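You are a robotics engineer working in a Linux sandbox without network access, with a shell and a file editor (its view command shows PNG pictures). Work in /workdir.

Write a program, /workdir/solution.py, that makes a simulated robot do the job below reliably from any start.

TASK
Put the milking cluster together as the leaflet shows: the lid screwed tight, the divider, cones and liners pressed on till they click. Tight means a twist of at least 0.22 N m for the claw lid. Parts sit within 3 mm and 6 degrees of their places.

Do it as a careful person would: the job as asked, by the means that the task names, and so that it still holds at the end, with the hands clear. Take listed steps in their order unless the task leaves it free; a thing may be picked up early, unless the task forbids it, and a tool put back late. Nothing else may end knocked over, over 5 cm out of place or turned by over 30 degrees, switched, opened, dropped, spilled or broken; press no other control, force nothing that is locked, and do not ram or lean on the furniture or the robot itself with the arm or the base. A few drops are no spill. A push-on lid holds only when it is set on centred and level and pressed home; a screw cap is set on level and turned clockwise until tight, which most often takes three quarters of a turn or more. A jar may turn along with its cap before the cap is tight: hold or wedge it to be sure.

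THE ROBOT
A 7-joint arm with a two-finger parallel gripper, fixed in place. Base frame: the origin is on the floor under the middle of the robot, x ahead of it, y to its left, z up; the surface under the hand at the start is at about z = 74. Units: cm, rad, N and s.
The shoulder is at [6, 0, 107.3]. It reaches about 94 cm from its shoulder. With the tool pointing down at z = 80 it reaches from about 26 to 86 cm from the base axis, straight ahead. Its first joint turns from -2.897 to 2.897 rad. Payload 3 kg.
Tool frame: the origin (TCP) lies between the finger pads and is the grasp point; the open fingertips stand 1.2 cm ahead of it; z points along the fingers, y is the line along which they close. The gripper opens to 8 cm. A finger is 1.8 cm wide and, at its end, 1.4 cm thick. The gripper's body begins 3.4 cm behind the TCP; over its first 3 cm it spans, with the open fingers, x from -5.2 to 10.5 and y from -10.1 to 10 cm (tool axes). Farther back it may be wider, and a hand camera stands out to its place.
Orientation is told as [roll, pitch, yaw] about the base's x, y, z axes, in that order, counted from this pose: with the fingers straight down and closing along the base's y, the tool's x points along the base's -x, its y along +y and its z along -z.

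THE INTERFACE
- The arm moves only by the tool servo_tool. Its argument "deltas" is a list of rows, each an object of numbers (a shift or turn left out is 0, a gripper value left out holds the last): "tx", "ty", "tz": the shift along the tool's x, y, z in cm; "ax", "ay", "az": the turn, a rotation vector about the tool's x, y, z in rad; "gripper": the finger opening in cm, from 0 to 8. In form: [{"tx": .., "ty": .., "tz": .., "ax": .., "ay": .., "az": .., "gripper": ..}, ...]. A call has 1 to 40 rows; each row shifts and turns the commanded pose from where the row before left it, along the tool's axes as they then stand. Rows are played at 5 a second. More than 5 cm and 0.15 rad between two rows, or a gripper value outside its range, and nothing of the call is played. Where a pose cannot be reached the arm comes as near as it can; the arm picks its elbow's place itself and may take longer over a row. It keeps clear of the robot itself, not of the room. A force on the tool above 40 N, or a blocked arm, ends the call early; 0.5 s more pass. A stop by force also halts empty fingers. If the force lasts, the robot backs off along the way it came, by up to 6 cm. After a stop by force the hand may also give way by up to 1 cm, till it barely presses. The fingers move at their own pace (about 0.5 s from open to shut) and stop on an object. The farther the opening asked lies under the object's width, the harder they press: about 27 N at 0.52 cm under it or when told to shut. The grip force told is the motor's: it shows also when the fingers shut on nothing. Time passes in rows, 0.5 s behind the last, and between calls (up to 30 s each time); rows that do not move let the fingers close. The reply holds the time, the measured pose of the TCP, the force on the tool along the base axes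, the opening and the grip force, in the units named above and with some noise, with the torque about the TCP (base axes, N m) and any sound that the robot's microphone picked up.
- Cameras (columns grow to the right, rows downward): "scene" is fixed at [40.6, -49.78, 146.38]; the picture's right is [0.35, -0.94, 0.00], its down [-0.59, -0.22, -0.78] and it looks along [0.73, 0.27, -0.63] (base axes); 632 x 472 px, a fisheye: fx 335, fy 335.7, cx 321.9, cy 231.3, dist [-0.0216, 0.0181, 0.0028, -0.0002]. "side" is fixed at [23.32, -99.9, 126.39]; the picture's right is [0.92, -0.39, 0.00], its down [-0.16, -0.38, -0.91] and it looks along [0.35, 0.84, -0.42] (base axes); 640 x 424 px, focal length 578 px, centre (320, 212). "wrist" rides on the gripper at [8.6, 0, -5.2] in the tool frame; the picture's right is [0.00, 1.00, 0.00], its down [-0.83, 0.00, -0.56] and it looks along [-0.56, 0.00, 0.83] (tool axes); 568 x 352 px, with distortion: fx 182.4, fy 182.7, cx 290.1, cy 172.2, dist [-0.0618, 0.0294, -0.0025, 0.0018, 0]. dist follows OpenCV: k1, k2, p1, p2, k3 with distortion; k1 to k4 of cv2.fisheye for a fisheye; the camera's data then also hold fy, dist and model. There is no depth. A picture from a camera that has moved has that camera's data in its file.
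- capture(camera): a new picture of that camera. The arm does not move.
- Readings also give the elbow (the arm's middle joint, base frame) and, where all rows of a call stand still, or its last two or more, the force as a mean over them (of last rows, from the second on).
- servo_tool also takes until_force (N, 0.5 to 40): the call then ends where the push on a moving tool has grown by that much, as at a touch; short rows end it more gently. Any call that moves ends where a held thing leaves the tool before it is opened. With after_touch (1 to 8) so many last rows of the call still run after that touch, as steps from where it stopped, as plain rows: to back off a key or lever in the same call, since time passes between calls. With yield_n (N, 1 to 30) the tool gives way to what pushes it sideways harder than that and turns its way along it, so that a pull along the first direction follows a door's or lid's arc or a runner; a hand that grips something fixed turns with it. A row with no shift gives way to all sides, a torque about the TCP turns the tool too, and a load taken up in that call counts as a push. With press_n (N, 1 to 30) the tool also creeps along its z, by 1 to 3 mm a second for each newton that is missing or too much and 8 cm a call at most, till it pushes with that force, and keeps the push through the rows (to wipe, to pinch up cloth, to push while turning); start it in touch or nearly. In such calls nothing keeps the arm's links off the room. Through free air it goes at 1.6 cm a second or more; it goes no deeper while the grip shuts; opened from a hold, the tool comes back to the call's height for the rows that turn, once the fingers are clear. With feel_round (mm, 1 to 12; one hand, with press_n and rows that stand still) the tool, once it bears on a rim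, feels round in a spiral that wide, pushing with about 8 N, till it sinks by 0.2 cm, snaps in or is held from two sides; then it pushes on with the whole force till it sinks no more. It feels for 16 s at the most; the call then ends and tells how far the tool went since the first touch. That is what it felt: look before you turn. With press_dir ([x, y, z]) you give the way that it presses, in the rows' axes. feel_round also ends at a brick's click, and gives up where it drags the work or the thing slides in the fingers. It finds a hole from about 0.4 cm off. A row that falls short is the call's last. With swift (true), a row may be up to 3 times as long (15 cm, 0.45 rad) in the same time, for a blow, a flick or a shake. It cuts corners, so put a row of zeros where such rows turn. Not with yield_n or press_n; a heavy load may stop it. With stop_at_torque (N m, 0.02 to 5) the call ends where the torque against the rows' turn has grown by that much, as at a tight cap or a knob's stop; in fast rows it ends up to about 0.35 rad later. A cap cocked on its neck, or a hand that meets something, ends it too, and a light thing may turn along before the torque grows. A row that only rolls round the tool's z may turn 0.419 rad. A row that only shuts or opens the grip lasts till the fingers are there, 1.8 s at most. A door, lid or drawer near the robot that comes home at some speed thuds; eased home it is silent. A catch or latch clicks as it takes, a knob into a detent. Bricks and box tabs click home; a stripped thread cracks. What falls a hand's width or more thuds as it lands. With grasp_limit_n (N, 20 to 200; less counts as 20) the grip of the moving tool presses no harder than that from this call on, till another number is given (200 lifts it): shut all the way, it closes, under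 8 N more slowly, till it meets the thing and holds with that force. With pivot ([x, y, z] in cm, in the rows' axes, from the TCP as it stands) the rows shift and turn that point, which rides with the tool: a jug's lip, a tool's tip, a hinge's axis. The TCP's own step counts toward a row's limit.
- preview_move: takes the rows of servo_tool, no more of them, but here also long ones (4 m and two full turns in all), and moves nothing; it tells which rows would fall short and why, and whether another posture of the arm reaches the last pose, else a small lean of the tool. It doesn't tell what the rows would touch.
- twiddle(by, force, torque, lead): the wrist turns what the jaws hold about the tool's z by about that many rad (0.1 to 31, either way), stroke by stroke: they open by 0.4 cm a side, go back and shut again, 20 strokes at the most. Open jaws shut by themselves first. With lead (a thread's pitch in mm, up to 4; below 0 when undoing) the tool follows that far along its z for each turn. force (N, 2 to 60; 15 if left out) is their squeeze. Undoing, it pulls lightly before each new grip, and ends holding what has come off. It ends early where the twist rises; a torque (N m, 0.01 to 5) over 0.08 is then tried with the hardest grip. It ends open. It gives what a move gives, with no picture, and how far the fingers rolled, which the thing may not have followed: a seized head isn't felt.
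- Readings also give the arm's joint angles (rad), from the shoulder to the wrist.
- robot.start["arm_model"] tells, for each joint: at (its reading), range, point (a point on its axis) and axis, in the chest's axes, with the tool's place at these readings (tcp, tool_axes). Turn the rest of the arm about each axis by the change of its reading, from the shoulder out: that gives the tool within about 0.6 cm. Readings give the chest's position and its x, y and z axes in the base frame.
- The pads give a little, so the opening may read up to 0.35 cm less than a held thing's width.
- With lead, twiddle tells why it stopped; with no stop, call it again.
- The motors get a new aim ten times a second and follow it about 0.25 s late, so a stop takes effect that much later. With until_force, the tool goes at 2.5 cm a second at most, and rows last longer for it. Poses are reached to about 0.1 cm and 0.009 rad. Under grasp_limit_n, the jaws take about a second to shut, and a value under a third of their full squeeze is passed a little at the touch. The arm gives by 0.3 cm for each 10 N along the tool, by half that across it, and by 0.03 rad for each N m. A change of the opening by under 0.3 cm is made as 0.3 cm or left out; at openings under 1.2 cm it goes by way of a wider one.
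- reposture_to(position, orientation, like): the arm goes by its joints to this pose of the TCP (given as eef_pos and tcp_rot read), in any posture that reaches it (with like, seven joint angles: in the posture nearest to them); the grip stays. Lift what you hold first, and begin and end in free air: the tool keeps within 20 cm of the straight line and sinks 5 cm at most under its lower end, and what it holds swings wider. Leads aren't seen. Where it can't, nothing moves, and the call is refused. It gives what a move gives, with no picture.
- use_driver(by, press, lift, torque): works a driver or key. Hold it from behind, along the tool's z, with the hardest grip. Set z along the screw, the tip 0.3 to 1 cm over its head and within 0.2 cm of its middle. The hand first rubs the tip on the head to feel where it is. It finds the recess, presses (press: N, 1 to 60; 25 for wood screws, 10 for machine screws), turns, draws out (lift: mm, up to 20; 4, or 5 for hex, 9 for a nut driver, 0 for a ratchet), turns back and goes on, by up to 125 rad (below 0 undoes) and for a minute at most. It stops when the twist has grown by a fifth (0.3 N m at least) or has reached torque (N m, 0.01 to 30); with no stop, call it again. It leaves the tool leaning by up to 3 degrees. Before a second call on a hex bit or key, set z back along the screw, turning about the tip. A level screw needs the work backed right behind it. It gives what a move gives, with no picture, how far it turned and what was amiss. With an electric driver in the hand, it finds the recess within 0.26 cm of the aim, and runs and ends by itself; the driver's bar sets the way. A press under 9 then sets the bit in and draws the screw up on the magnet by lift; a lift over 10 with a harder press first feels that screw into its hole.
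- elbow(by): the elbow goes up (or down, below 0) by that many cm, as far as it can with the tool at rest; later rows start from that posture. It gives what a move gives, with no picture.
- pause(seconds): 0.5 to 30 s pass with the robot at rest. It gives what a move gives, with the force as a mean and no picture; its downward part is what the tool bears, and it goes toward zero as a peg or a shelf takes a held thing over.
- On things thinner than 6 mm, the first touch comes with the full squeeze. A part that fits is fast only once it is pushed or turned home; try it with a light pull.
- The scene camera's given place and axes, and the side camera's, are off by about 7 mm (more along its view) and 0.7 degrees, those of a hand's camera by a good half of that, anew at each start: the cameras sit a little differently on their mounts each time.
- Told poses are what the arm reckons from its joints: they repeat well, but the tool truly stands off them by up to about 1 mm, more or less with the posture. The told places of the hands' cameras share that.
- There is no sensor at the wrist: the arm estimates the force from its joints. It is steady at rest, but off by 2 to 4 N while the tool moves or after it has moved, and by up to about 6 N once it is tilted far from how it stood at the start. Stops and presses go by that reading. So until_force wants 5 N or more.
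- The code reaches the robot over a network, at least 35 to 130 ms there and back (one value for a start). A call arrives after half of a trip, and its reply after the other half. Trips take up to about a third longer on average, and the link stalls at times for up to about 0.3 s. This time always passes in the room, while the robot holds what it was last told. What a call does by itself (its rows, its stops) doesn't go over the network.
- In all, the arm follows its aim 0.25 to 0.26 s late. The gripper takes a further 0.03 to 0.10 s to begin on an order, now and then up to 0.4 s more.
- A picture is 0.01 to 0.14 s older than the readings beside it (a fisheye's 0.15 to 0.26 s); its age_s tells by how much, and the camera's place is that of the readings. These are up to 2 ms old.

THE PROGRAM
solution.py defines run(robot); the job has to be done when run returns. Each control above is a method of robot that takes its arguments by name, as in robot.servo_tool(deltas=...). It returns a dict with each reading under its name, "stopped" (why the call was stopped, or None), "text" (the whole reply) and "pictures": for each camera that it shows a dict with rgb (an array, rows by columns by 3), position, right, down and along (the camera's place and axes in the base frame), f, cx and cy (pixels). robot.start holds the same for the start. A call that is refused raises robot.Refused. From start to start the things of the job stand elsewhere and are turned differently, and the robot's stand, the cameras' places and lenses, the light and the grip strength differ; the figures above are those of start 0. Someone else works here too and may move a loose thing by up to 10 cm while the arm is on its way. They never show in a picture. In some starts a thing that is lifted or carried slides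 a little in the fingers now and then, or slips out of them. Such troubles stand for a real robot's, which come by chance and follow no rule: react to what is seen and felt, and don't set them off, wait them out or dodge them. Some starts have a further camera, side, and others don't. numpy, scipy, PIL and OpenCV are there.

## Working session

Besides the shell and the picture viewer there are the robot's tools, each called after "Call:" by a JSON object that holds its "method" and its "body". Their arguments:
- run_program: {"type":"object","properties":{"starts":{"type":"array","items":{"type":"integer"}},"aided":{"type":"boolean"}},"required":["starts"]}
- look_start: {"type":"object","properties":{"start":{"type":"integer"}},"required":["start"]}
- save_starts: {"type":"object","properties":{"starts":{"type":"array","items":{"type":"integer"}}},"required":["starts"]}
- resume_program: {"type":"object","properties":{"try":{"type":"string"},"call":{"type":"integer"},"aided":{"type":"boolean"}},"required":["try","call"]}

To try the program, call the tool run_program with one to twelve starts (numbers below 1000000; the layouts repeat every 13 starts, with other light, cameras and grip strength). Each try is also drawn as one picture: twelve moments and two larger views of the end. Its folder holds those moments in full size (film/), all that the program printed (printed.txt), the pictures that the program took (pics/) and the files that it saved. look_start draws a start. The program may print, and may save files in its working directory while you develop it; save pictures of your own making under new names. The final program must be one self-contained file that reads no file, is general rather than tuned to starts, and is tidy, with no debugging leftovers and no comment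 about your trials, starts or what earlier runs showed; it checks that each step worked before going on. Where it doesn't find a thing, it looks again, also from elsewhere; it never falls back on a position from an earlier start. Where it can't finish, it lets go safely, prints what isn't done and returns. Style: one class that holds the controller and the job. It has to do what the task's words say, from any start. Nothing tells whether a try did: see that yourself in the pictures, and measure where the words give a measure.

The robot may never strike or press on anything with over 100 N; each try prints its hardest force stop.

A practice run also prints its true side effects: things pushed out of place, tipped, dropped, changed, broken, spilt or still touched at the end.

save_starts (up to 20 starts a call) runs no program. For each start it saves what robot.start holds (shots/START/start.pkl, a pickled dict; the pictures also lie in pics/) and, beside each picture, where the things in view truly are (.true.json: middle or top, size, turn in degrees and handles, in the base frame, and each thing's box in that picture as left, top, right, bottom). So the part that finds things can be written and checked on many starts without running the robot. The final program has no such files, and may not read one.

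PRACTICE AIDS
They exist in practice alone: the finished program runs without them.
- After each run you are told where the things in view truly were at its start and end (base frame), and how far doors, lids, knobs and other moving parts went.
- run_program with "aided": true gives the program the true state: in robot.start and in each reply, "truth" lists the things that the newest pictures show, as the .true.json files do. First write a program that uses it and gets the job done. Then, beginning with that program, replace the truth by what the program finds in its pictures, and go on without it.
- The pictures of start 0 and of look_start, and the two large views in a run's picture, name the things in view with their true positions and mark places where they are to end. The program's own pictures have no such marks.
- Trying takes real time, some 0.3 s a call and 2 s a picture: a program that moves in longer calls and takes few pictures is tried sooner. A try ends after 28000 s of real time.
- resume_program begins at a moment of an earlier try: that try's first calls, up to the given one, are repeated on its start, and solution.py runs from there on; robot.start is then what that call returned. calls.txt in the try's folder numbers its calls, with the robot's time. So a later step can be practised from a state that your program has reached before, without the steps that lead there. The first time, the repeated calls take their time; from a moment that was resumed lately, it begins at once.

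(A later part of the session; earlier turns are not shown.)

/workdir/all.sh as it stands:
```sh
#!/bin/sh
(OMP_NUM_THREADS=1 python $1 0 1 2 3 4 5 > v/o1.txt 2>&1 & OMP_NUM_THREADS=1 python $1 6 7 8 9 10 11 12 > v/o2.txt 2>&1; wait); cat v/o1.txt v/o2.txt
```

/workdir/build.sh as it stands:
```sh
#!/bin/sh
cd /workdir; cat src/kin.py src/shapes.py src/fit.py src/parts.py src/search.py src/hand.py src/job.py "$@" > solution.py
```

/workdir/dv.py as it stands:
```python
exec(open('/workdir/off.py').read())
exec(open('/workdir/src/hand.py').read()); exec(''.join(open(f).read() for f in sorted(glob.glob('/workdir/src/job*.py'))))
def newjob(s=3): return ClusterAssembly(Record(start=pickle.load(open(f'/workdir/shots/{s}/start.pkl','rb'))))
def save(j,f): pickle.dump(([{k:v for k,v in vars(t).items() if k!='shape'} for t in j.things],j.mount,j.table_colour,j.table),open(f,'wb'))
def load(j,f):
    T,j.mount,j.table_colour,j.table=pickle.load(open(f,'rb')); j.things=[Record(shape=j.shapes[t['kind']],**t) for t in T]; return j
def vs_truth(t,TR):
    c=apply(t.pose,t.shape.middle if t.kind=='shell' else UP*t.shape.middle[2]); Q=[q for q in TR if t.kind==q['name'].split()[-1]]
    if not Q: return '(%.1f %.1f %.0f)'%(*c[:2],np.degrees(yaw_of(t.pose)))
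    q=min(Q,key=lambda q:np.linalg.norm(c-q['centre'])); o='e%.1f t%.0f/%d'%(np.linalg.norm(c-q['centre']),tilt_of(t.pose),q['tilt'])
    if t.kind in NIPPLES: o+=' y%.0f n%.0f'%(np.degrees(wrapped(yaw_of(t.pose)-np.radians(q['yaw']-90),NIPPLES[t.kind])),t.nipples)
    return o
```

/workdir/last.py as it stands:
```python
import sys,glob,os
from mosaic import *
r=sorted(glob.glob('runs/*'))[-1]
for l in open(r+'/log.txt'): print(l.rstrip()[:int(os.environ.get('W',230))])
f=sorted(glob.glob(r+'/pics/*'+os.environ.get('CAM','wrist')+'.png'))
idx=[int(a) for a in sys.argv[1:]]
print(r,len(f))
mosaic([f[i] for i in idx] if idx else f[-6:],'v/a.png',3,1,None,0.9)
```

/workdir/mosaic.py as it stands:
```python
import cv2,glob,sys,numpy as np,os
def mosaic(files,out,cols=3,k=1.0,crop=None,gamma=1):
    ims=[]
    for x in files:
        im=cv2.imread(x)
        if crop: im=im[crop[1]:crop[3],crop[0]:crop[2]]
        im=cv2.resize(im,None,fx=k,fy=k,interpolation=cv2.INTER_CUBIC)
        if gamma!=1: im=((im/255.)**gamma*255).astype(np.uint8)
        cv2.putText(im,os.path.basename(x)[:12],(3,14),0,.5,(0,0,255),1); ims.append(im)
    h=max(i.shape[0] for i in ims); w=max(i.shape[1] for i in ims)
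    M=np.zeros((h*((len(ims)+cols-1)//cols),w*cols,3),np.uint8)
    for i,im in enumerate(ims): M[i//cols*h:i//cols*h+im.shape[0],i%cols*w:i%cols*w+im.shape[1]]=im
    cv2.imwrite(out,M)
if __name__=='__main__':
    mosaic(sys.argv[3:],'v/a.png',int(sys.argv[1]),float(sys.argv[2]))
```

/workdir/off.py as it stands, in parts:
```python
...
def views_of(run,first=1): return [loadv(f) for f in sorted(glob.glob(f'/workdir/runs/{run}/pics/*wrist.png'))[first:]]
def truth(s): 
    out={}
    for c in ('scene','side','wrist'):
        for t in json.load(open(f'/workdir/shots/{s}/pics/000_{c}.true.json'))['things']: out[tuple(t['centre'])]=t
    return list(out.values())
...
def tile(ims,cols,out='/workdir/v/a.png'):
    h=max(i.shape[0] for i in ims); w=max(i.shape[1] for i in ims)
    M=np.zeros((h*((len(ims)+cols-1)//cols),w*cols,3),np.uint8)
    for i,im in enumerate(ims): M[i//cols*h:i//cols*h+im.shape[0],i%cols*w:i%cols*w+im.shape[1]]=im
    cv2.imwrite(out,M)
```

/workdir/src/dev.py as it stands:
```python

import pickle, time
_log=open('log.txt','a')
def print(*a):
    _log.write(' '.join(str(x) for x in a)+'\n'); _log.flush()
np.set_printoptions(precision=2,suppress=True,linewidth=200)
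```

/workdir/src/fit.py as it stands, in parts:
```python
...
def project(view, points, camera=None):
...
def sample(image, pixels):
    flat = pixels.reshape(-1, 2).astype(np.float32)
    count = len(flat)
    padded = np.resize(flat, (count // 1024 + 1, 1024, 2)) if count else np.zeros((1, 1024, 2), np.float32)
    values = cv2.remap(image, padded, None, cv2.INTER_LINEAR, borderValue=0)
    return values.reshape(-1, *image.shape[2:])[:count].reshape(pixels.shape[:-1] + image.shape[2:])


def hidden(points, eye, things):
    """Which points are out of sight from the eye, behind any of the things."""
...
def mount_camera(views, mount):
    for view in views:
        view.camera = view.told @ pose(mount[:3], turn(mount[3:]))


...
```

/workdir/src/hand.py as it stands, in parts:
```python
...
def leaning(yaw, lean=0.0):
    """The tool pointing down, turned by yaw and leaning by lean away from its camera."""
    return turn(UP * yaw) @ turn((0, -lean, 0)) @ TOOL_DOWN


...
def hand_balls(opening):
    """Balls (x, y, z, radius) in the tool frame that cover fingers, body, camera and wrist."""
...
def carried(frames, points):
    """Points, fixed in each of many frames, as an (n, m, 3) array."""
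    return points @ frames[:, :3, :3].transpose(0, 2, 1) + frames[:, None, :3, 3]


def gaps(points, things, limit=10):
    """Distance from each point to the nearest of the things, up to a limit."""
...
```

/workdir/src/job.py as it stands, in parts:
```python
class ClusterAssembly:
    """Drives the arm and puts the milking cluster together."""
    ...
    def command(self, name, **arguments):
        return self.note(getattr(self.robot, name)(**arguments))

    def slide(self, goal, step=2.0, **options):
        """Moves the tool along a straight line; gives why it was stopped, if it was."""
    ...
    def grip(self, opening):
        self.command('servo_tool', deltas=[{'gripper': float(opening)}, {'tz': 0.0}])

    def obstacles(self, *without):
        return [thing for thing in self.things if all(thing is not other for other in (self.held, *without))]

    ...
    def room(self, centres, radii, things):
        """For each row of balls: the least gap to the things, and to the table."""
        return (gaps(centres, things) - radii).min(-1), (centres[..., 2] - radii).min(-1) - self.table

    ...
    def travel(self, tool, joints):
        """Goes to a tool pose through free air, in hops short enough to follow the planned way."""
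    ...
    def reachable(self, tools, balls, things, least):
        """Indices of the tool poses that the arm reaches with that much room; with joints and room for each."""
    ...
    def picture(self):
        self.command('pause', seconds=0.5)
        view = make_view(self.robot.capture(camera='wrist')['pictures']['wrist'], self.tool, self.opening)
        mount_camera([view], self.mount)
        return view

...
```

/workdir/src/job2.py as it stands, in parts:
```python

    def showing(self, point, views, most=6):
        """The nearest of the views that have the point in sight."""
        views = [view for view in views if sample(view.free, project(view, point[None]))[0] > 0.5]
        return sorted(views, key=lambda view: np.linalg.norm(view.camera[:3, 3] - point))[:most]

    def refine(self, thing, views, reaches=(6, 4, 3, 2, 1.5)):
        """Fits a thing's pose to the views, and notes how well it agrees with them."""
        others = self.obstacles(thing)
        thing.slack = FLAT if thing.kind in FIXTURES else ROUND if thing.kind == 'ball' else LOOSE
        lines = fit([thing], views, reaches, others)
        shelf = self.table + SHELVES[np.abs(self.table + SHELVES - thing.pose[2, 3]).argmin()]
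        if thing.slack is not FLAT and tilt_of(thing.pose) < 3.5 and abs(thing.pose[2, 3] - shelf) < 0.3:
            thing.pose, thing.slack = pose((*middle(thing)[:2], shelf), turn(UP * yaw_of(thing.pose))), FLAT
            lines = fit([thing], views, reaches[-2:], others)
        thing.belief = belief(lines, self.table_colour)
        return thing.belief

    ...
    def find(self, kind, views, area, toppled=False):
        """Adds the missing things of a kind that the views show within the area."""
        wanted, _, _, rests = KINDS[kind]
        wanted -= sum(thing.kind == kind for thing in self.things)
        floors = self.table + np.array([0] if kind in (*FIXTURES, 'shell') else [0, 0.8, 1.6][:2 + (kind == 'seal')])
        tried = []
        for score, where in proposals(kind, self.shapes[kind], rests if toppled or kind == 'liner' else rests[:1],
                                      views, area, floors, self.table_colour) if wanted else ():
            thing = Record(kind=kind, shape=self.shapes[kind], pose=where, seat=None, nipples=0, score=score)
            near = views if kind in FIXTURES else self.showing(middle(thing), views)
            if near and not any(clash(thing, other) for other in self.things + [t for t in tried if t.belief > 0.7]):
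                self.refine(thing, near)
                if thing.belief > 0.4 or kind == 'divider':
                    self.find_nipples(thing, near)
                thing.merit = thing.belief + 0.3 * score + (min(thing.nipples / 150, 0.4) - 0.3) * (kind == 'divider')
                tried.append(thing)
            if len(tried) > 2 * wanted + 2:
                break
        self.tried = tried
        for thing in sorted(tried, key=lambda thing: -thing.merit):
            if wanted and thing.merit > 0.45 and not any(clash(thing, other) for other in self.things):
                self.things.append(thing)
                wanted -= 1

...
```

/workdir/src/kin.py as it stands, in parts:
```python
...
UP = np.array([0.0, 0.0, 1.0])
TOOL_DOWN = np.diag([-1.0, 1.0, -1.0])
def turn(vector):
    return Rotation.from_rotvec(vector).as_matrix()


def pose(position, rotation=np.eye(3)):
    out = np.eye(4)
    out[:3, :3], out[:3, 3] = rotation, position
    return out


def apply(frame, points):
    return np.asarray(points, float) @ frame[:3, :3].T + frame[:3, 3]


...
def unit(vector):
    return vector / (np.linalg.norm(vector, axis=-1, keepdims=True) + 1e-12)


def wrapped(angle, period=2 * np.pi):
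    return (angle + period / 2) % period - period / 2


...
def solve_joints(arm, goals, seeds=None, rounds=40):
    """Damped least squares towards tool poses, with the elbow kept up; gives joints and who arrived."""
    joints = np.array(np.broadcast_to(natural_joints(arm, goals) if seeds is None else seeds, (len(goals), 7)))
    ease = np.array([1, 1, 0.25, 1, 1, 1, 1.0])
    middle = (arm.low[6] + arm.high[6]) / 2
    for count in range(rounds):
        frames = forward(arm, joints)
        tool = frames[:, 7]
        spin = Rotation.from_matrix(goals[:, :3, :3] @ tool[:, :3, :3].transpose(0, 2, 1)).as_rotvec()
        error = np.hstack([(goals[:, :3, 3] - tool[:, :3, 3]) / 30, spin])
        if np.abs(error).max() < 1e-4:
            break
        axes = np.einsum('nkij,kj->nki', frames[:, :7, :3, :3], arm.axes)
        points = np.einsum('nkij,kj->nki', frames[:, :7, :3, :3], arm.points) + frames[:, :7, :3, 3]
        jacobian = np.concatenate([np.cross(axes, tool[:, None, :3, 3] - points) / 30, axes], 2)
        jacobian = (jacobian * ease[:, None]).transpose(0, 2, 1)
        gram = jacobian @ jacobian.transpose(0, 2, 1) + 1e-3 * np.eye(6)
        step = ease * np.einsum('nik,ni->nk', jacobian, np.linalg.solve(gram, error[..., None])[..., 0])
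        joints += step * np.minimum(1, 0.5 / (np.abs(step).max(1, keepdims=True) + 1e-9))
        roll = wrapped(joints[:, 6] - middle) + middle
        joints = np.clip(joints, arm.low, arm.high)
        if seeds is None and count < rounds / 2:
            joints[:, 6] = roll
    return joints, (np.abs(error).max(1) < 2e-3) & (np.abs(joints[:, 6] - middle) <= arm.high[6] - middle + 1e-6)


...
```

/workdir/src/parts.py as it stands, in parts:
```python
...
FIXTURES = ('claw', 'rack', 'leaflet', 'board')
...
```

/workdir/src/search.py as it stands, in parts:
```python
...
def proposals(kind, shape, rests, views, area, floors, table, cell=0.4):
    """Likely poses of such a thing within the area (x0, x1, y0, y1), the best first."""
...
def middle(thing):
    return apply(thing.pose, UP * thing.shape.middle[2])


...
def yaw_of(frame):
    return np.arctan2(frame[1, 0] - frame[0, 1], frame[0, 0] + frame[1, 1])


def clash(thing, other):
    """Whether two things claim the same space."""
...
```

View /workdir/v/a.png

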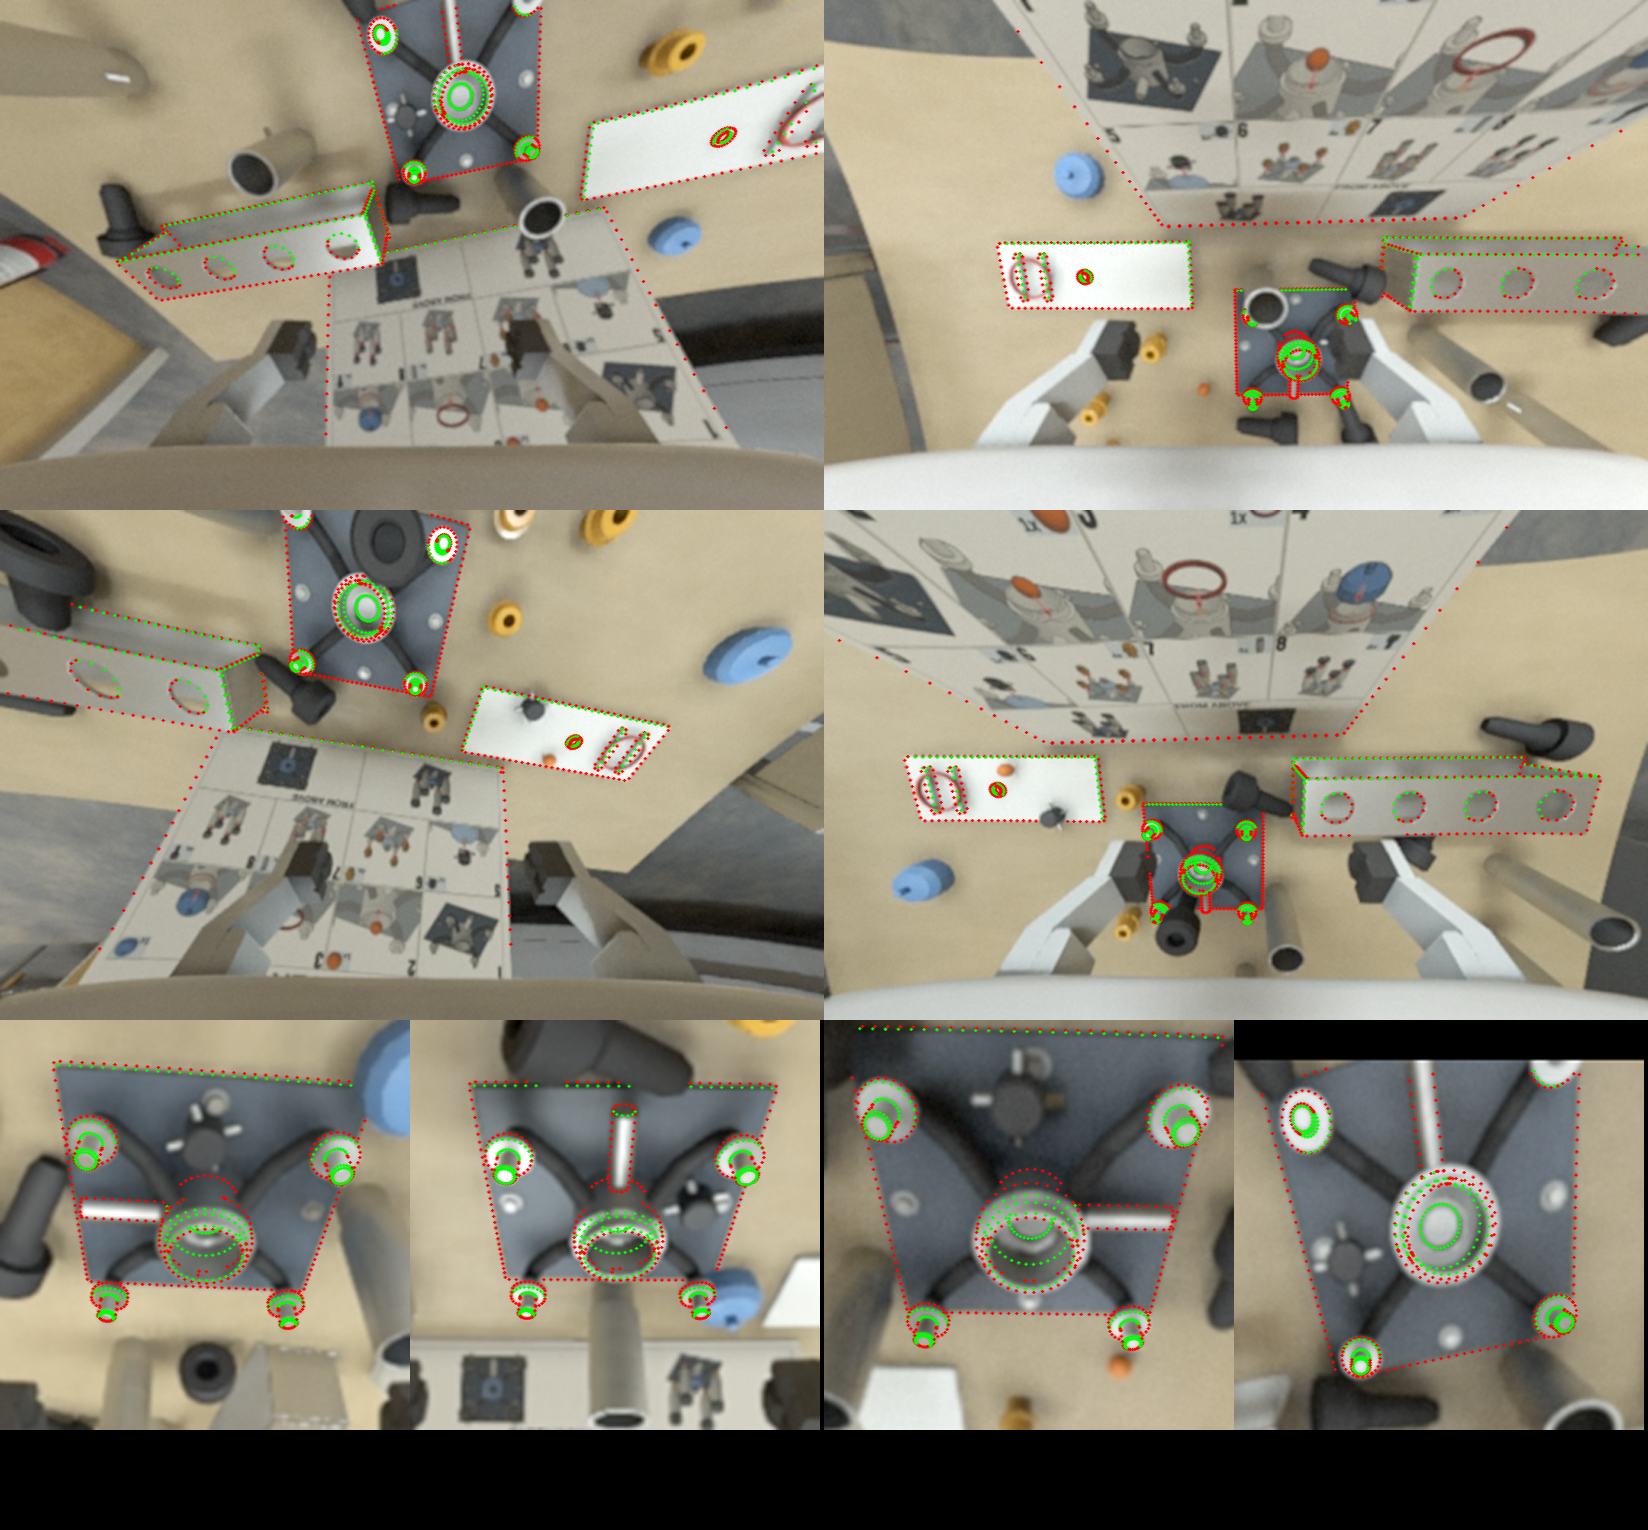

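```bash
cd /workdir && cat > c1.py <<'EOF'
exec(open('dv.py').read())
j=newjob()
for s in (2,1,12,8):
    load(j,f'v/world{s}.pkl'); V=views_of({12:'021_start12'}.get(s,f'022_start{s+13}')); mount_camera(V,j.mount); j.things=[t for t in j.things if t.kind!='divider']
    q=[t for t in truth(s) if 'divider' in t['name']][0]
    for rests in ([(0,1.6)],[(0,2.1)]):
        P=proposals('divider',j.shapes['divider'],rests,V,(30,108,-76,76),[74,74.8],j.table_colour)
        P=[(sc,T) for sc,T in P if not any(clash(Record(kind='divider',shape=j.shapes['divider'],pose=T),o) for o in j.things)][:40]
        print(s,rests,[(i,round(float(sc),2)) for i,(sc,T) in enumerate(P) if np.linalg.norm(T[:2,3]-q['centre'][:2])<1],[tuple(T[:2,3].round().astype(int).tolist()) for _,T in P[:8]])
EOF
python c1.py
```

```text
2 [(0, 1.6)] [(15, 0.7), (18, 0.69)] [(52, -2), (88, -8), (88, -11), (54, -33), (52, -2), (70, -16), (85, -36), (88, -8)]
2 [(0, 2.1)] [(18, 0.69), (21, 0.63)] [(52, -2), (52, -2), (88, -8), (88, -8), (87, -11), (88, -11), (70, -15), (85, -36)]
1 [(0, 1.6)] [(2, 0.81), (9, 0.69)] [(52, -7), (52, -8), (68, -14), (55, -7), (74, -58), (87, -19), (31, 54), (31, 53)]
1 [(0, 2.1)] [(4, 0.78), (9, 0.72)] [(52, -7), (52, -7), (74, -58), (55, -7), (68, -14), (87, -19), (55, -7), (74, -58)]
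12 [(0, 1.6)] [(2, 0.85), (3, 0.85)] [(66, -36), (87, -7), (65, 10), (65, 10), (66, -36), (90, -36), (88, -7), (78, -50)]
12 [(0, 2.1)] [(0, 0.89), (10, 0.74)] [(65, 10), (88, -7), (87, -7), (66, -36), (90, -36), (87, 11), (90, -36), (66, -36)]
8 [(0, 1.6)] [(0, 1.09), (2, 0.85)] [(61, 43), (87, 4), (61, 42), (87, 0), (54, -28), (52, -29), (52, -30), (87, 22)]
8 [(0, 2.1)] [(0, 0.99), (24, 0.56)] [(61, 42), (87, 4), (54, -28), (87, 0), (88, 0), (88, 4), (54, -28), (52, -30)]
```

```bash
cd /workdir && python - <<'EOF'
s=open('src/job2.py').read()
a=s.index("    def showing"); b=s.index("    def refine")
s=s[:a]+'''    def showing(self, thing, views, most=6):
        """The nearest of the views that have the thing in sight."""
        points = middle(thing) + np.array([[0, 0, 0], [0, 0, thing.shape.reach / 2]])
        views = [view for view in views if sample(view.free, project(view, points)).max() > 0.5
                 and not hidden(points, view.camera[:3, 3], self.obstacles(thing)).all()]
        return sorted(views, key=lambda view: np.linalg.norm(view.camera[:3, 3] - points[0]))[:most]

'''+s[b:]
s=s.replace('''            near = views if kind in FIXTURES else self.showing(middle(thing), views)
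            if near and not any(clash(thing, other) for other in self.things + [t for t in tried if t.belief > 0.7]):
''','''            if any(clash(thing, other) for other in self.things + [t for t in tried if t.belief > 0.6]):
                continue
            near = views if kind in FIXTURES else self.showing(thing, views)
            if near:
''').replace("if len(tried) > 2 * wanted + 2:","if len(tried) > 2 * wanted + (2 if kind in FIXTURES else 8) or sum(t.merit > 1 for t in tried) >= wanted:")
open('src/job2.py','w').write(s)
EOF
./all.sh d1.py | sed 's/claw.*board/ /' | cut -c1-260
```

```text
== 0 t23   1.18/0.00; shell 1.01/0.00 [1.0/0.73 e0.7 t0/0 y78 n10]; liner 1.11/0.00; lid 1.28/0.00; cone 1.04/0.00; seal 1.44/0.00; ball 1.45/0.00; divider 1.33/0.00 [67.   -8.07]
== 1 t26   1.13/0.00; shell 0.86/0.42 [1.0/0.55 e1.1 t0/0 y-175 n-0]; liner 1.15/0.00; lid 1.22/0.00; cone 1.07/0.00; seal 1.40/0.00; ball 1.44/0.00; divider 1.15/0.00 [67.07 -7.9 ]
== 2 t28   1.14/0.00; shell 0.95/0.34 [1.0/0.73 e0.1 t0/0 y-9 n5]; liner 1.13/0.00; lid 1.23/0.00; cone 1.11/0.00; seal 1.39/0.00; ball 1.33/0.00; divider 1.09/0.62 [66.91  2.01]
== 3 t20   1.06/0.00; shell 0.96/0.39; liner 1.20/0.00; lid 1.27/0.00; cone 1.06/0.00; seal 1.37/0.00; ball 1.35/0.00; divider 1.30/0.00 [67.11  2.06]
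== 4 t24   1.14/0.00; shell 1.03/0.00; liner 1.10/0.00; lid 1.26/0.00; cone 1.11/0.00; seal 1.42/0.00; ball 1.40/0.00; divider 1.14/0.00 [66.95  6.96]
== 5 t22   1.09/0.00; shell 1.02/0.00; liner 1.16/0.00; lid 1.27/0.00; cone 1.10/0.00; seal 1.45/0.00; ball 1.44/0.00; divider 1.24/0.00 [67.05 -8.1 ]
== 6 t24   1.11/0.00; shell 0.97/0.47; liner 1.15/0.00; lid 1.24/0.00; cone 1.07/0.00; seal 1.40/0.00; ball 1.26/0.00; divider 1.20/0.00 [1.2/0.73 e0.4 t0/0 y0 n77] [66.92  6.96]
== 7 t25   1.18/0.00; shell 0.92/0.36; liner 1.15/0.00; lid 1.23/0.00; cone 1.02/0.00; seal 1.38/0.00; ball 1.36/0.00; divider 1.24/0.00 [66.93  2.17]
== 8 t31   1.11/0.00; shell 0.78/0.34; liner 1.08/0.00; lid 1.20/0.00; cone 1.11/0.00; seal 1.40/0.00; ball 1.32/0.00; divider 0.93/0.56 [67.   12.02]
== 9 t23   1.22/0.00; shell 1.01/0.00; liner 1.29/0.00; lid 1.26/0.00; cone 1.18/0.00; seal 1.41/0.00; ball 1.41/0.00; divider 1.15/0.00 [67.16  7.13]
== 10 t25   1.13/0.00; shell 0.92/0.32; liner 1.25/0.00; lid 1.26/0.00; cone 1.06/0.00; seal 1.42/0.00; ball 1.38/0.00; divider 1.30/0.00 [66.96  6.92]
== 11 t24   1.02/0.00; shell 0.97/0.31; liner 1.20/0.00; lid 1.23/0.00; cone 1.12/0.00; seal 1.42/0.00; ball 1.39/0.00; divider 1.28/0.00 [67.04 -8.04]
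== 12 t23   1.17/0.00; shell 0.98/0.40; liner 1.14/0.00; lid 1.26/0.00; cone 1.16/0.00; seal 1.44/0.00; ball 1.44/0.00; divider 1.16/0.00 [66.95  2.04]
```

```bash
cd /workdir && cat >> src/hand.py <<'EOF'


# Where each kind is gripped: height on the part, distance from its axis, its width there, and how far
# ahead of the TCP that point may lie. The first entries are the preferred ones.
GRIPS = {'ball': [(1.0, 0, 2.0, (0.4, 0.7))],
         'seal': [(0.2, 2.75, 0.4, (0.75,))],
         'lid': [(1.0, 0, 6.0, (0.4, 0.75))],
         'divider': [(1.7, 0, 2.6, (0.7, 0.35))],
         'cone': [(3.5, 0, 2.74, (0.35, 0.7)), (1.1, 0, 2.3, (0.4,))],
         'shell': [(10.3, 0, 4.28, (0, 0.6)), (6.8, 0, 4.28, (0,))],
         'liner': [(8.3, 0, 5.4, (0, 0.6)), (4.6, 0, 2.8, (0, 0.4))]}


def grasps_of(thing, askew=((0, 0, 0),)):
    """Ways to take a thing with the fingers not pointing upwards: tool poses, widths, depths and costs."""
    angles = np.radians([(yaw, lean) for yaw in range(0, 360, 10) for lean in (0, *range(-115, 120, 10))])
    turns = Rotation.from_euler('ZY', angles).as_matrix() @ TOOL_DOWN
    rows = []
    for rank, (height, offset, width, depths) in enumerate(GRIPS[thing.kind]):
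        for skew in askew:
            rotations = thing.pose[:3, :3] @ turns @ turn(skew)
            for depth, side in np.ndindex(len(depths), 2 if offset else 1):
                points = apply(thing.pose, UP * height + turns[:, :, 1] * offset * (1 - 2 * side))
                tools = np.tile(np.eye(4), (len(turns), 1, 1))
                tools[:, :3, :3], tools[:, :3, 3] = rotations, points - depths[depth] * rotations[:, :, 2]
                rows += [Record(tool=tool, width=width, depth=depths[depth], lean=abs(lean), askew=np.any(skew),
                                cost=1.5 * rank + 0.5 * depth + 3 * np.linalg.norm(skew))
                         for tool, (_, lean) in zip(tools, angles) if tool[2, 2] < -0.5]
    return rows


def backed(tools, length):
    """Tool poses drawn back along their own axis."""
    return tools @ pose(-length * UP)


def raised(frames, height):
    return pose(height * UP) @ frames
EOF
cat > src/job3.py <<'EOF'

    # ------------------------------------------------------------ planning

    def free_grasps(self, thing, things, askew=((0, 0, 0),)):
        """The grasps that the arm reaches and has room for, on the way in and out too; the best first."""
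        found, every = [], grasps_of(thing, askew)
        for width in {grasp.width for grasp in every}:
            left = [grasp for grasp in every if grasp.width == width]
            for spare in (2.0, 1.0):
                opening = min(8, width + spare)
                wide, shut = hand_balls(opening), hand_balls(width + 0.6)
                tools = np.array([grasp.tool for grasp in left]).reshape(-1, 4, 4)
                index, joints, free = self.reachable(tools, wide, things + [thing], 0.08)
                for balls, frames, among in ((shut, tools, things + [thing]), (wide, backed(tools, 1.5), things + [thing]),
                                             (wide, backed(tools, 4), things + [thing]), (wide, backed(tools, HOVER), things),
                                             (shut, raised(tools, 2.5), things), (shut, raised(tools, 6), things)):
                    keep = self.room(carried(frames[index], balls[:, :3]), balls[:, 3], among)[0] > 0.05
                    index, joints = index[keep], joints[keep]
                above, arrived = solve_joints(self.arm, backed(tools[index], HOVER), joints)
                body = wide[wide[:, 3] > 1.35]
                free = np.minimum(*self.room(carried(tools[index], body[:, :3]), body[:, 3], things))
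                tips = wide[wide[:, 3] == 0.7]
                around = gaps(carried(backed(tools[index], 1), tips[:, :3]), things).min(1) - 0.7
                for k in np.flatnonzero(arrived):
                    grasp = left[index[k]]
                    grasp.opening, grasp.joints = opening, above[k]
                    grasp.cost += ((2 - spare) * 0.7 + 0.8 * max(0, 1.5 - free[k]) + 1.5 * max(0, 0.8 - around[k])
                                   + 2 * (1 + grasp.tool[2, 2]) + self.strain(joints[k]) + self.strain(above[k])
                                   + 0.1 * np.abs(above[k] - self.joints).max())
                    found.append(grasp)
                left = [grasp for grasp in left if not hasattr(grasp, 'joints')]
        return sorted(found, key=lambda grasp: grasp.cost)

    def strain(self, joints):
        """A cost for postures near the joints' ends."""
        return np.maximum(0, 0.35 - np.minimum(joints - self.arm.low, self.arm.high - joints)).sum(-1)
EOF
sed -i 's/^CAMERA_LEAN = .*/&\nHOVER = 8/' src/hand.py
python - <<'EOF'
s=open('/workdir/src/kin.py').read()
s=s.replace("if np.abs(error).max() < 1e-4:","if np.abs(error).max(initial=0) < 1e-4:")
open('/workdir/src/kin.py','w').write(s)
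EOF
cat > d2.py <<'EOF'
exec(open('dv.py').read())
j=newjob()
for s in map(int,sys.argv[1:]):
    load(j,f'v/world{s}.pkl'); out=[]; t0=time.time()
    for t in j.things:
        if t.kind in FIXTURES: continue
        G=j.free_grasps(t,j.obstacles(t)); m=middle(t); tag='%s(%.0f,%.0f r%.0f)'%(t.kind,m[0],m[1],np.hypot(m[0]-6,m[1]))
        if not G:
            G2=j.free_grasps(t,[o for o in j.things if o.kind in FIXTURES]); G3=j.free_grasps(t,[o for o in j.things if o.kind in FIXTURES and o.kind!='rack'])
            out.append(tag+' NONE fixt:%d norack:%d'%(len(G2),len(G3)))
        elif G[0].cost>1.3: g=G[0]; out.append(tag+' n%d c%.1f tilt%.0f w%.1f'%(len(G),g.cost,np.degrees(np.arccos(-g.tool[2,2])),g.width))
    print('==',s,'t%.0f'%(time.time()-t0),'; '.join(out))
EOF
./all.sh d2.py
```

```text
== 0 t10 shell(87,-41 r91) n6 c1.7 tilt45 w4.3; liner(88,-33 r89) NONE fixt:0 norack:0
== 1 t10 liner(78,-14 r74) NONE fixt:0 norack:14; liner(72,-55 r86) NONE fixt:5 norack:10; liner(54,-17 r51) NONE fixt:114 norack:114; lid(92,22 r89) n1 c2.8 tilt45 w6.0
== 2 t9 liner(69,-19 r66) n1 c3.4 tilt52 w5.4; liner(82,-35 r84) NONE fixt:0 norack:41; divider(66,7 r61) n10 c1.4 tilt5 w2.6
== 3 t8 liner(79,-9 r74) NONE fixt:0 norack:71
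== 4 t9 liner(70,-20 r67) NONE fixt:89 norack:143; liner(85,-36 r87) NONE fixt:0 norack:14
== 5 t10 liner(66,-42 r74) n3 c1.8 tilt19 w5.4; liner(84,-46 r90) NONE fixt:0 norack:0
== 6 t10 liner(77,-1 r71) n8 c1.3 tilt33 w5.4; liner(86,-37 r88) NONE fixt:0 norack:0
== 7 t9 liner(70,-19 r66) n1 c3.5 tilt33 w2.8; liner(85,-38 r88) NONE fixt:0 norack:1
== 8 t9 liner(77,1 r71) NONE fixt:0 norack:66; liner(74,8 r68) n8 c1.3 tilt1 w5.4; liner(88,-25 r86) NONE fixt:0 norack:39; seal(78,50 r88) n4 c1.6 tilt35 w0.4
== 9 t9 liner(59,-29 r60) n11 c1.8 tilt29 w5.4; divider(88,35 r89) NONE fixt:0 norack:0
== 10 t9 
== 11 t9 shell(71,-63 r91) n9 c1.4 tilt45 w4.3; liner(70,-34 r73) n1 c1.7 tilt5 w5.4; liner(53,-49 r68) n43 c1.9 tilt29 w2.8; liner(76,-17 r72) NONE fixt:0 norack:48; ball(84,38 r87) n12 c1.4 tilt35 w2.0
== 12 t10 liner(86,-35 r87) NONE fixt:0 norack:7; liner(82,-49 r90) NONE fixt:0 norack:15
```

```bash
cd /workdir && cat >> dv.py <<'EOF'
COL={'claw':(120,90,60),'rack':(160,160,160),'leaflet':(200,200,120),'board':(230,230,230),'shell':(90,160,90),'liner':(0,0,0),'lid':(255,120,0),'cone':(0,170,255),'seal':(0,0,255),'ball':(0,90,255),'divider':(120,0,120)}
def topmap(j,box=(45,100,-62,10),k=7,tag='',balls=None):
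    im=np.full((int((box[1]-box[0])*k),int((box[3]-box[2])*k),3),(170,205,225),np.uint8); px=lambda p:np.c_[(box[3]-p[:,1])*k,(box[1]-p[:,0])*k].astype(int)
    for r in (80,85,90): cv2.circle(im,tuple(px(np.array([[6.,0]]))[0].tolist()),int(r*k),(140,170,190),1)
    for t in j.things:
        for q in px(apply(t.pose,t.shape.points)): cv2.circle(im,tuple(q.tolist()),1,COL[t.kind],-1)
    if balls is not None:
        for q,r in zip(px(balls),balls[:,3]): cv2.circle(im,tuple(q.tolist()),int(r*k),(0,0,200),1)
    cv2.putText(im,tag,(4,18),0,.7,(0,0,255),2); cv2.rectangle(im,(0,0),im.shape[1::-1],(0,0,0),2); return im
EOF
cat > c1.py <<'EOF'
exec(open('dv.py').read())
j=newjob(); tile([topmap(load(j,f'v/world{s}.pkl'),(48,100,-62,16),5.5,str(s)) for s in (0,1,2,3,4,5,6,7,8,9,11,12)],4)
EOF
python c1.py
```

```text
(no output)
```

View /workdir/v/a.png

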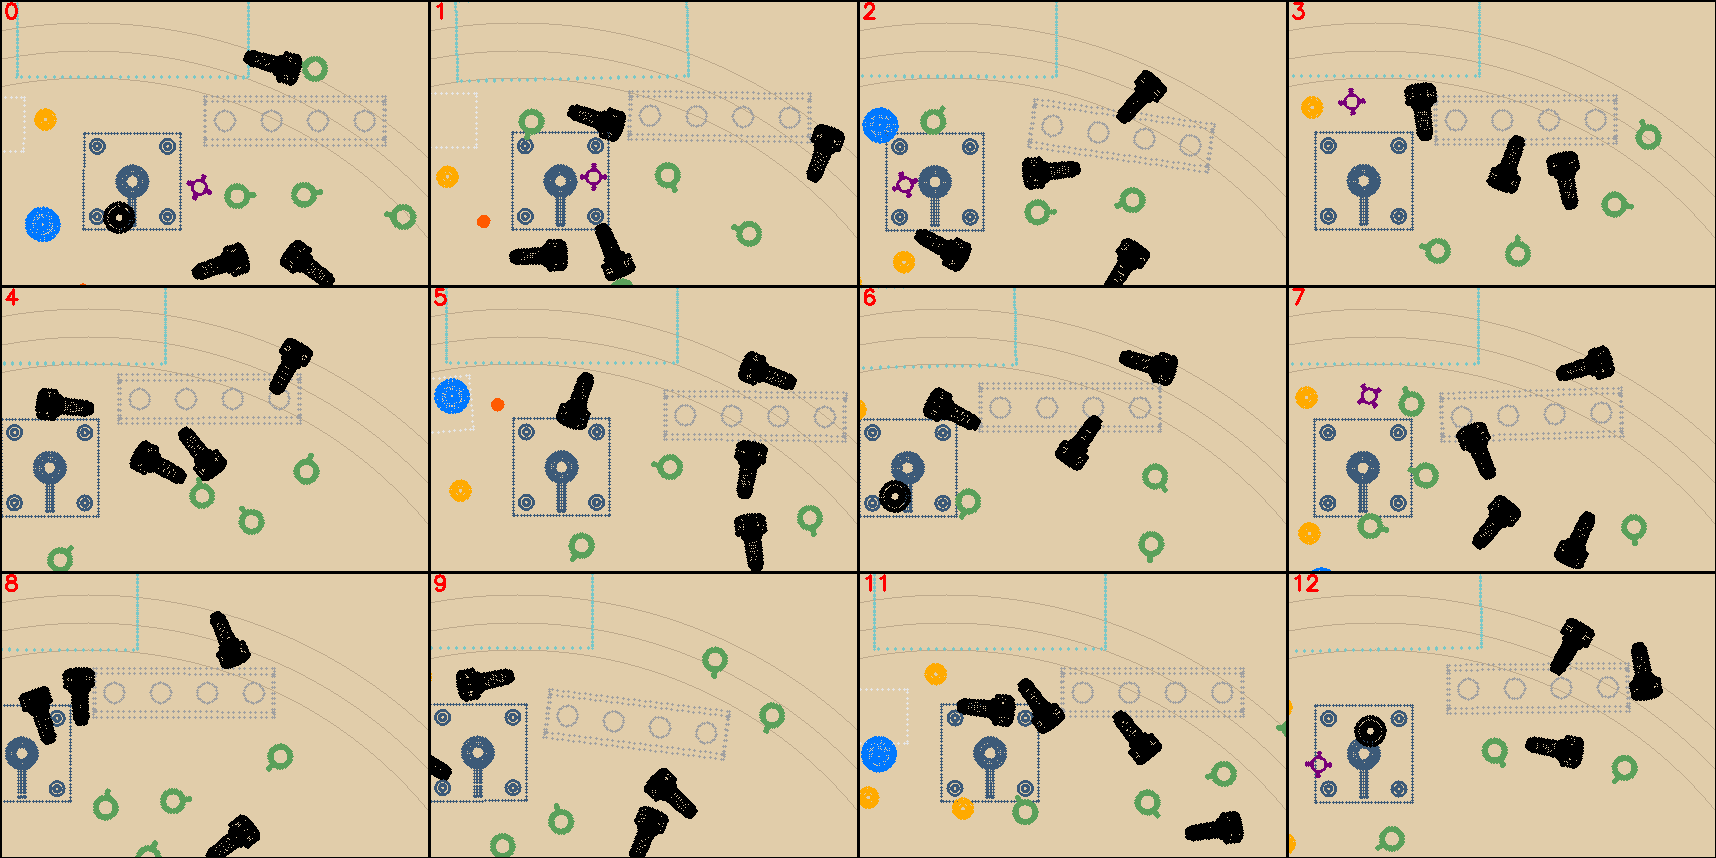

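```bash
cd /workdir
cat >> src/dev.py <<'EOF'
def load(j,f):
    T,j.mount,j.table_colour,j.table=pickle.load(open(f,'rb')); j.things=[Record(shape=j.shapes[t['kind']],**t) for t in T]; return j
def tru(j,kind,near,cam='wrist'):
    T=j.robot.capture(camera=cam).get('truth') or []; T=[t for t in T if kind in t['name']]
    if not T: return None
    t=min(T,key=lambda t:np.linalg.norm(np.array(t['centre'])-near)); return (t['centre'],t['tilt'],t['yaw'])
def brief(j): o=j.reply; return 'p %s F %s g %s/%s %s %s'%(o['eef_pos'],o['wrist_force'],o['opening'],o['finger_force'],(o['stopped'] or '')[:60],o.get('heard',''))
def goto(j,T):
    q,ok=solve_joints(j.arm,T[None]); assert ok[0],'no ik'; j.travel(T,q[0])
EOF
sed -i 's#src/job.py#src/job*.py#' build.sh
cat > e.py <<'EOF'
def attempt(j,t,T,op,tag,close=0):
    j.grip(op); goto(j,backed(T,8)); j.slide(T,step=1,until_force=8); print(tag,'at',brief(j)); j.grip(close); print('  shut',brief(j),tru(j,'liner',middle(t)))
    A=j.tool; j.slide(raised(A,8)); print('  up',brief(j),tru(j,'liner',middle(t)+8*UP,'side')); j.picture()
    j.slide(raised(A,.2),step=1,until_force=6); j.grip(op); j.slide(backed(j.tool,8)); print('  down',brief(j),tru(j,'liner',middle(t)))
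    v=[j.picture()]; j.slide(raised(j.tool,5)); v.append(j.picture()); print('  belief',j.refine(t,v,(12,8,6,4,3,2,1.5)),middle(t))
def run(robot):
    j=load(ClusterAssembly(robot),'/workdir/v/world3.pkl')
    t=min((t for t in j.things if t.kind=='liner'),key=lambda t:np.linalg.norm(middle(t)[:2]-(64.7,23.7)))
    def frame():
        a=t.pose[:3,2]; s=unit(np.cross(UP,a)); return apply(t.pose,(0,0,8.35)),a,s,np.cross(a,s)
    H,a,s,u=frame(); R=np.c_[np.cross(a,-u),a,-u]; 
    if R[0,0]>0: R=R@np.diag([-1,-1,1.])
    attempt(j,t,pose(H+u*3.15,R),4.7,'axial')
    H,a,s,u=frame(); h=np.arctan2(a[1],a[0])
    attempt(j,t,pose(H+UP*2.1,leaning(h)),7.4,'high')
    H,a,s,u=frame(); h=np.arctan2(a[1],a[0])
    attempt(j,t,pose(H+UP*.4,leaning(h+.6)),8,'skew35')
    r=[t for t in j.things if t.kind=='rack'][0]
    T=pose(apply(r.pose,(0,0,7.75))+(0,8,.3),leaning(yaw_of(r.pose)%np.pi+np.pi/2 if False else wrapped(yaw_of(r.pose),np.pi)+np.pi/2)); j.grip(8); goto(j,backed(T,8)); j.slide(T,step=1,until_force=8); j.grip(0); print('rack',brief(j))
    for d in (-2,-4,-2,0): j.slide(pose((0,d,0))@T,step=1,until_force=15); print('  ',d,brief(j))
    j.slide(raised(T,.8),step=.3); j.command('pause',seconds=1); print('  lifted',brief(j),j.reply['moment']); j.robot.capture(camera='side'); j.slide(T); j.grip(8); j.slide(backed(T,8))
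EOF
./build.sh src/dev.py e.py
```

```text
(no output)
```

Call:
{"method": "run_program", "body": {"starts": [3], "aided": true}}

```text
start 3: the program ran to its end; ended at 98 s after 72 calls; force stops 0; side effects: none; picture: runs/023_start3/film.png
truly, at the start (base frame, cm): valve ball middle [53.3, 46.2, 75.0], turned -71.0 degrees; claw seal middle [77.7, 39.3, 75.8], turned -92.0 degrees; teat cup shell middle [75.5, -49.7, 79.9], turned 105.0 degrees; teat cup shell middle [54.3, -11.0, 79.9], turned 165.0 degrees; teat cup shell middle [54.3, -26.1, 79.9], turned 85.0 degrees; teat cup shell middle [62.6, -44.2, 79.9], turned -3.0 degrees; claw lid middle [79.1, 20.1, 76.8], turned 15.0 degrees; air divider middle [81.4, 4.2, 75.1], turned 51.0 degrees; amber sight cone middle [60.5, 25.0, 76.1], turned -52.0 degrees; teat cup liner middle [64.7, 23.7, 76.1], turned 153.0 degrees; amber sight cone middle [54.9, 53.5, 76.1], turned 117.0 degrees; teat cup liner middle [79.4, -8.7, 76.1], turned -153.0 degrees; amber sight cone middle [80.4, 11.4, 76.1], turned 79.0 degrees; teat cup liner middle [70.2, -24.6, 76.3], turned -19.0 degrees; amber sight cone middle [67.3, 34.5, 76.1], turned -91.0 degrees; teat cup liner middle [66.8, -34.9, 76.1], turned -169.0 degrees
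truly, at the end (base frame, cm): valve ball middle [53.3, 46.2, 75.0], turned -71.0 degrees; claw seal middle [77.7, 39.3, 75.8], turned -92.0 degrees; teat cup shell middle [75.4, -49.8, 79.9], turned 105.0 degrees; teat cup shell middle [54.3, -11.0, 79.9], turned 165.0 degrees; teat cup shell middle [54.3, -26.1, 79.9], turned 85.0 degrees; teat cup shell middle [62.6, -44.2, 79.9], turned -3.0 degrees; claw lid middle [79.1, 20.1, 76.8], turned 15.0 degrees; air divider middle [81.4, 4.2, 75.1], turned 51.0 degrees; amber sight cone middle [60.2, 25.6, 76.1], turned -48.0 degrees; teat cup liner middle [64.2, 24.1, 76.1], turned 127.0 degrees; amber sight cone middle [54.9, 53.5, 76.1], turned 117.0 degrees; teat cup liner middle [79.3, -7.9, 76.1], turned 140.0 degrees; amber sight cone middle [80.4, 11.4, 76.1], turned 79.0 degrees; teat cup liner middle [70.5, -23.4, 76.1], turned 27.0 degrees; amber sight cone middle [67.3, 34.5, 76.1], turned -91.0 degrees; teat cup liner middle [66.8, -35.0, 76.1], turned -152.0 degrees
```

```bash
cd /workdir && cat runs/023*/printed.txt | tail -5; CAM=side python last.py
```

```text
axial at p [67.17, 25.08, 80.14] F [-0.1, -0.6, 1.6] g 4.71/0.0
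  shut p [67.12, 25.1, 80.04] F [-0.4, -0.9, 1.2] g 1.77/26.9   ([64.7, 23.7, 76.2], 80, 146.0)
  up p [67.15, 25.11, 88.08] F [0.2, -0.9, 0.3] g 1.77/27.3   ([64.7, 23.7, 84.3], 81, 145.0)
  down p [65.5, 24.09, 88.09] F [1.2, -0.6, 1.1] g 4.68/0.1   ([64.7, 23.4, 76.1], 77, 167.0)
  belief 0.96320814 [64.81 23.45 76.05]
high at p [67.83, 25.07, 78.89] F [0.3, 0.6, 0.3] g 7.38/0.1
  shut p [67.85, 25.07, 79.03] F [-0.8, 0.8, 2.7] g 3.41/27.2   ([64.8, 23.3, 76.2], 79, 175.0)
  up p [67.77, 25.04, 86.9] F [0.7, 0.1, -0.4] g 3.35/27.3   ([64.7, 23.3, 84.1], 79, 175.0)
  down p [67.83, 25.04, 87.21] F [0.8, -1.3, 0.3] g 7.35/0.0   ([64.2, 24.1, 76.1], 77, 142.0)
  belief 0.9729826 [64.32 24.22 76.08]
skew35 at p [67.16, 26.13, 77.25] F [0.1, 0.5, 0.5] g 8.0/0.1
  shut p [67.16, 26.14, 77.25] F [0.0, 1.3, 0.8] g 3.84/28.9   ([64.2, 24.1, 76.1], 78, 137.0)
  up p [67.12, 26.16, 85.24] F [0.5, -0.6, -0.9] g 3.75/26.1   ([64.2, 24.2, 84.1], 78, 137.0)
  down p [67.2, 26.04, 85.52] F [-0.2, -0.2, 0.6] g 8.0/0.0   ([64.2, 24.1, 76.1], 77, 127.0)
  belief 0.9662291 [64.24 24.18 76.12]
rack p [78.04, -19.4, 82.13] F [-5.7, 1.3, 1.9] g 6.97/31.4
   -2 p [78.37, -20.95, 81.97] F [-1.0, 8.2, 3.9] g 7.01/31.0
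   -4 p [78.15, -23.47, 81.95] F [-0.8, 7.2, 1.1] g 6.97/30.8
   -2 p [78.04, -22.09, 81.97] F [-2.2, -4.9, 1.5] g 7.01/30.9
   0 p [78.13, -19.59, 81.99] F [-0.9, -7.5, 0.5] g 6.97/30.8
  lifted p [78.28, -19.0, 82.8] F [-1.2, -1.3, -10.0] g 6.97/30.9   [0.38, -0.11, -0.34]
runs/023_start3 5
```

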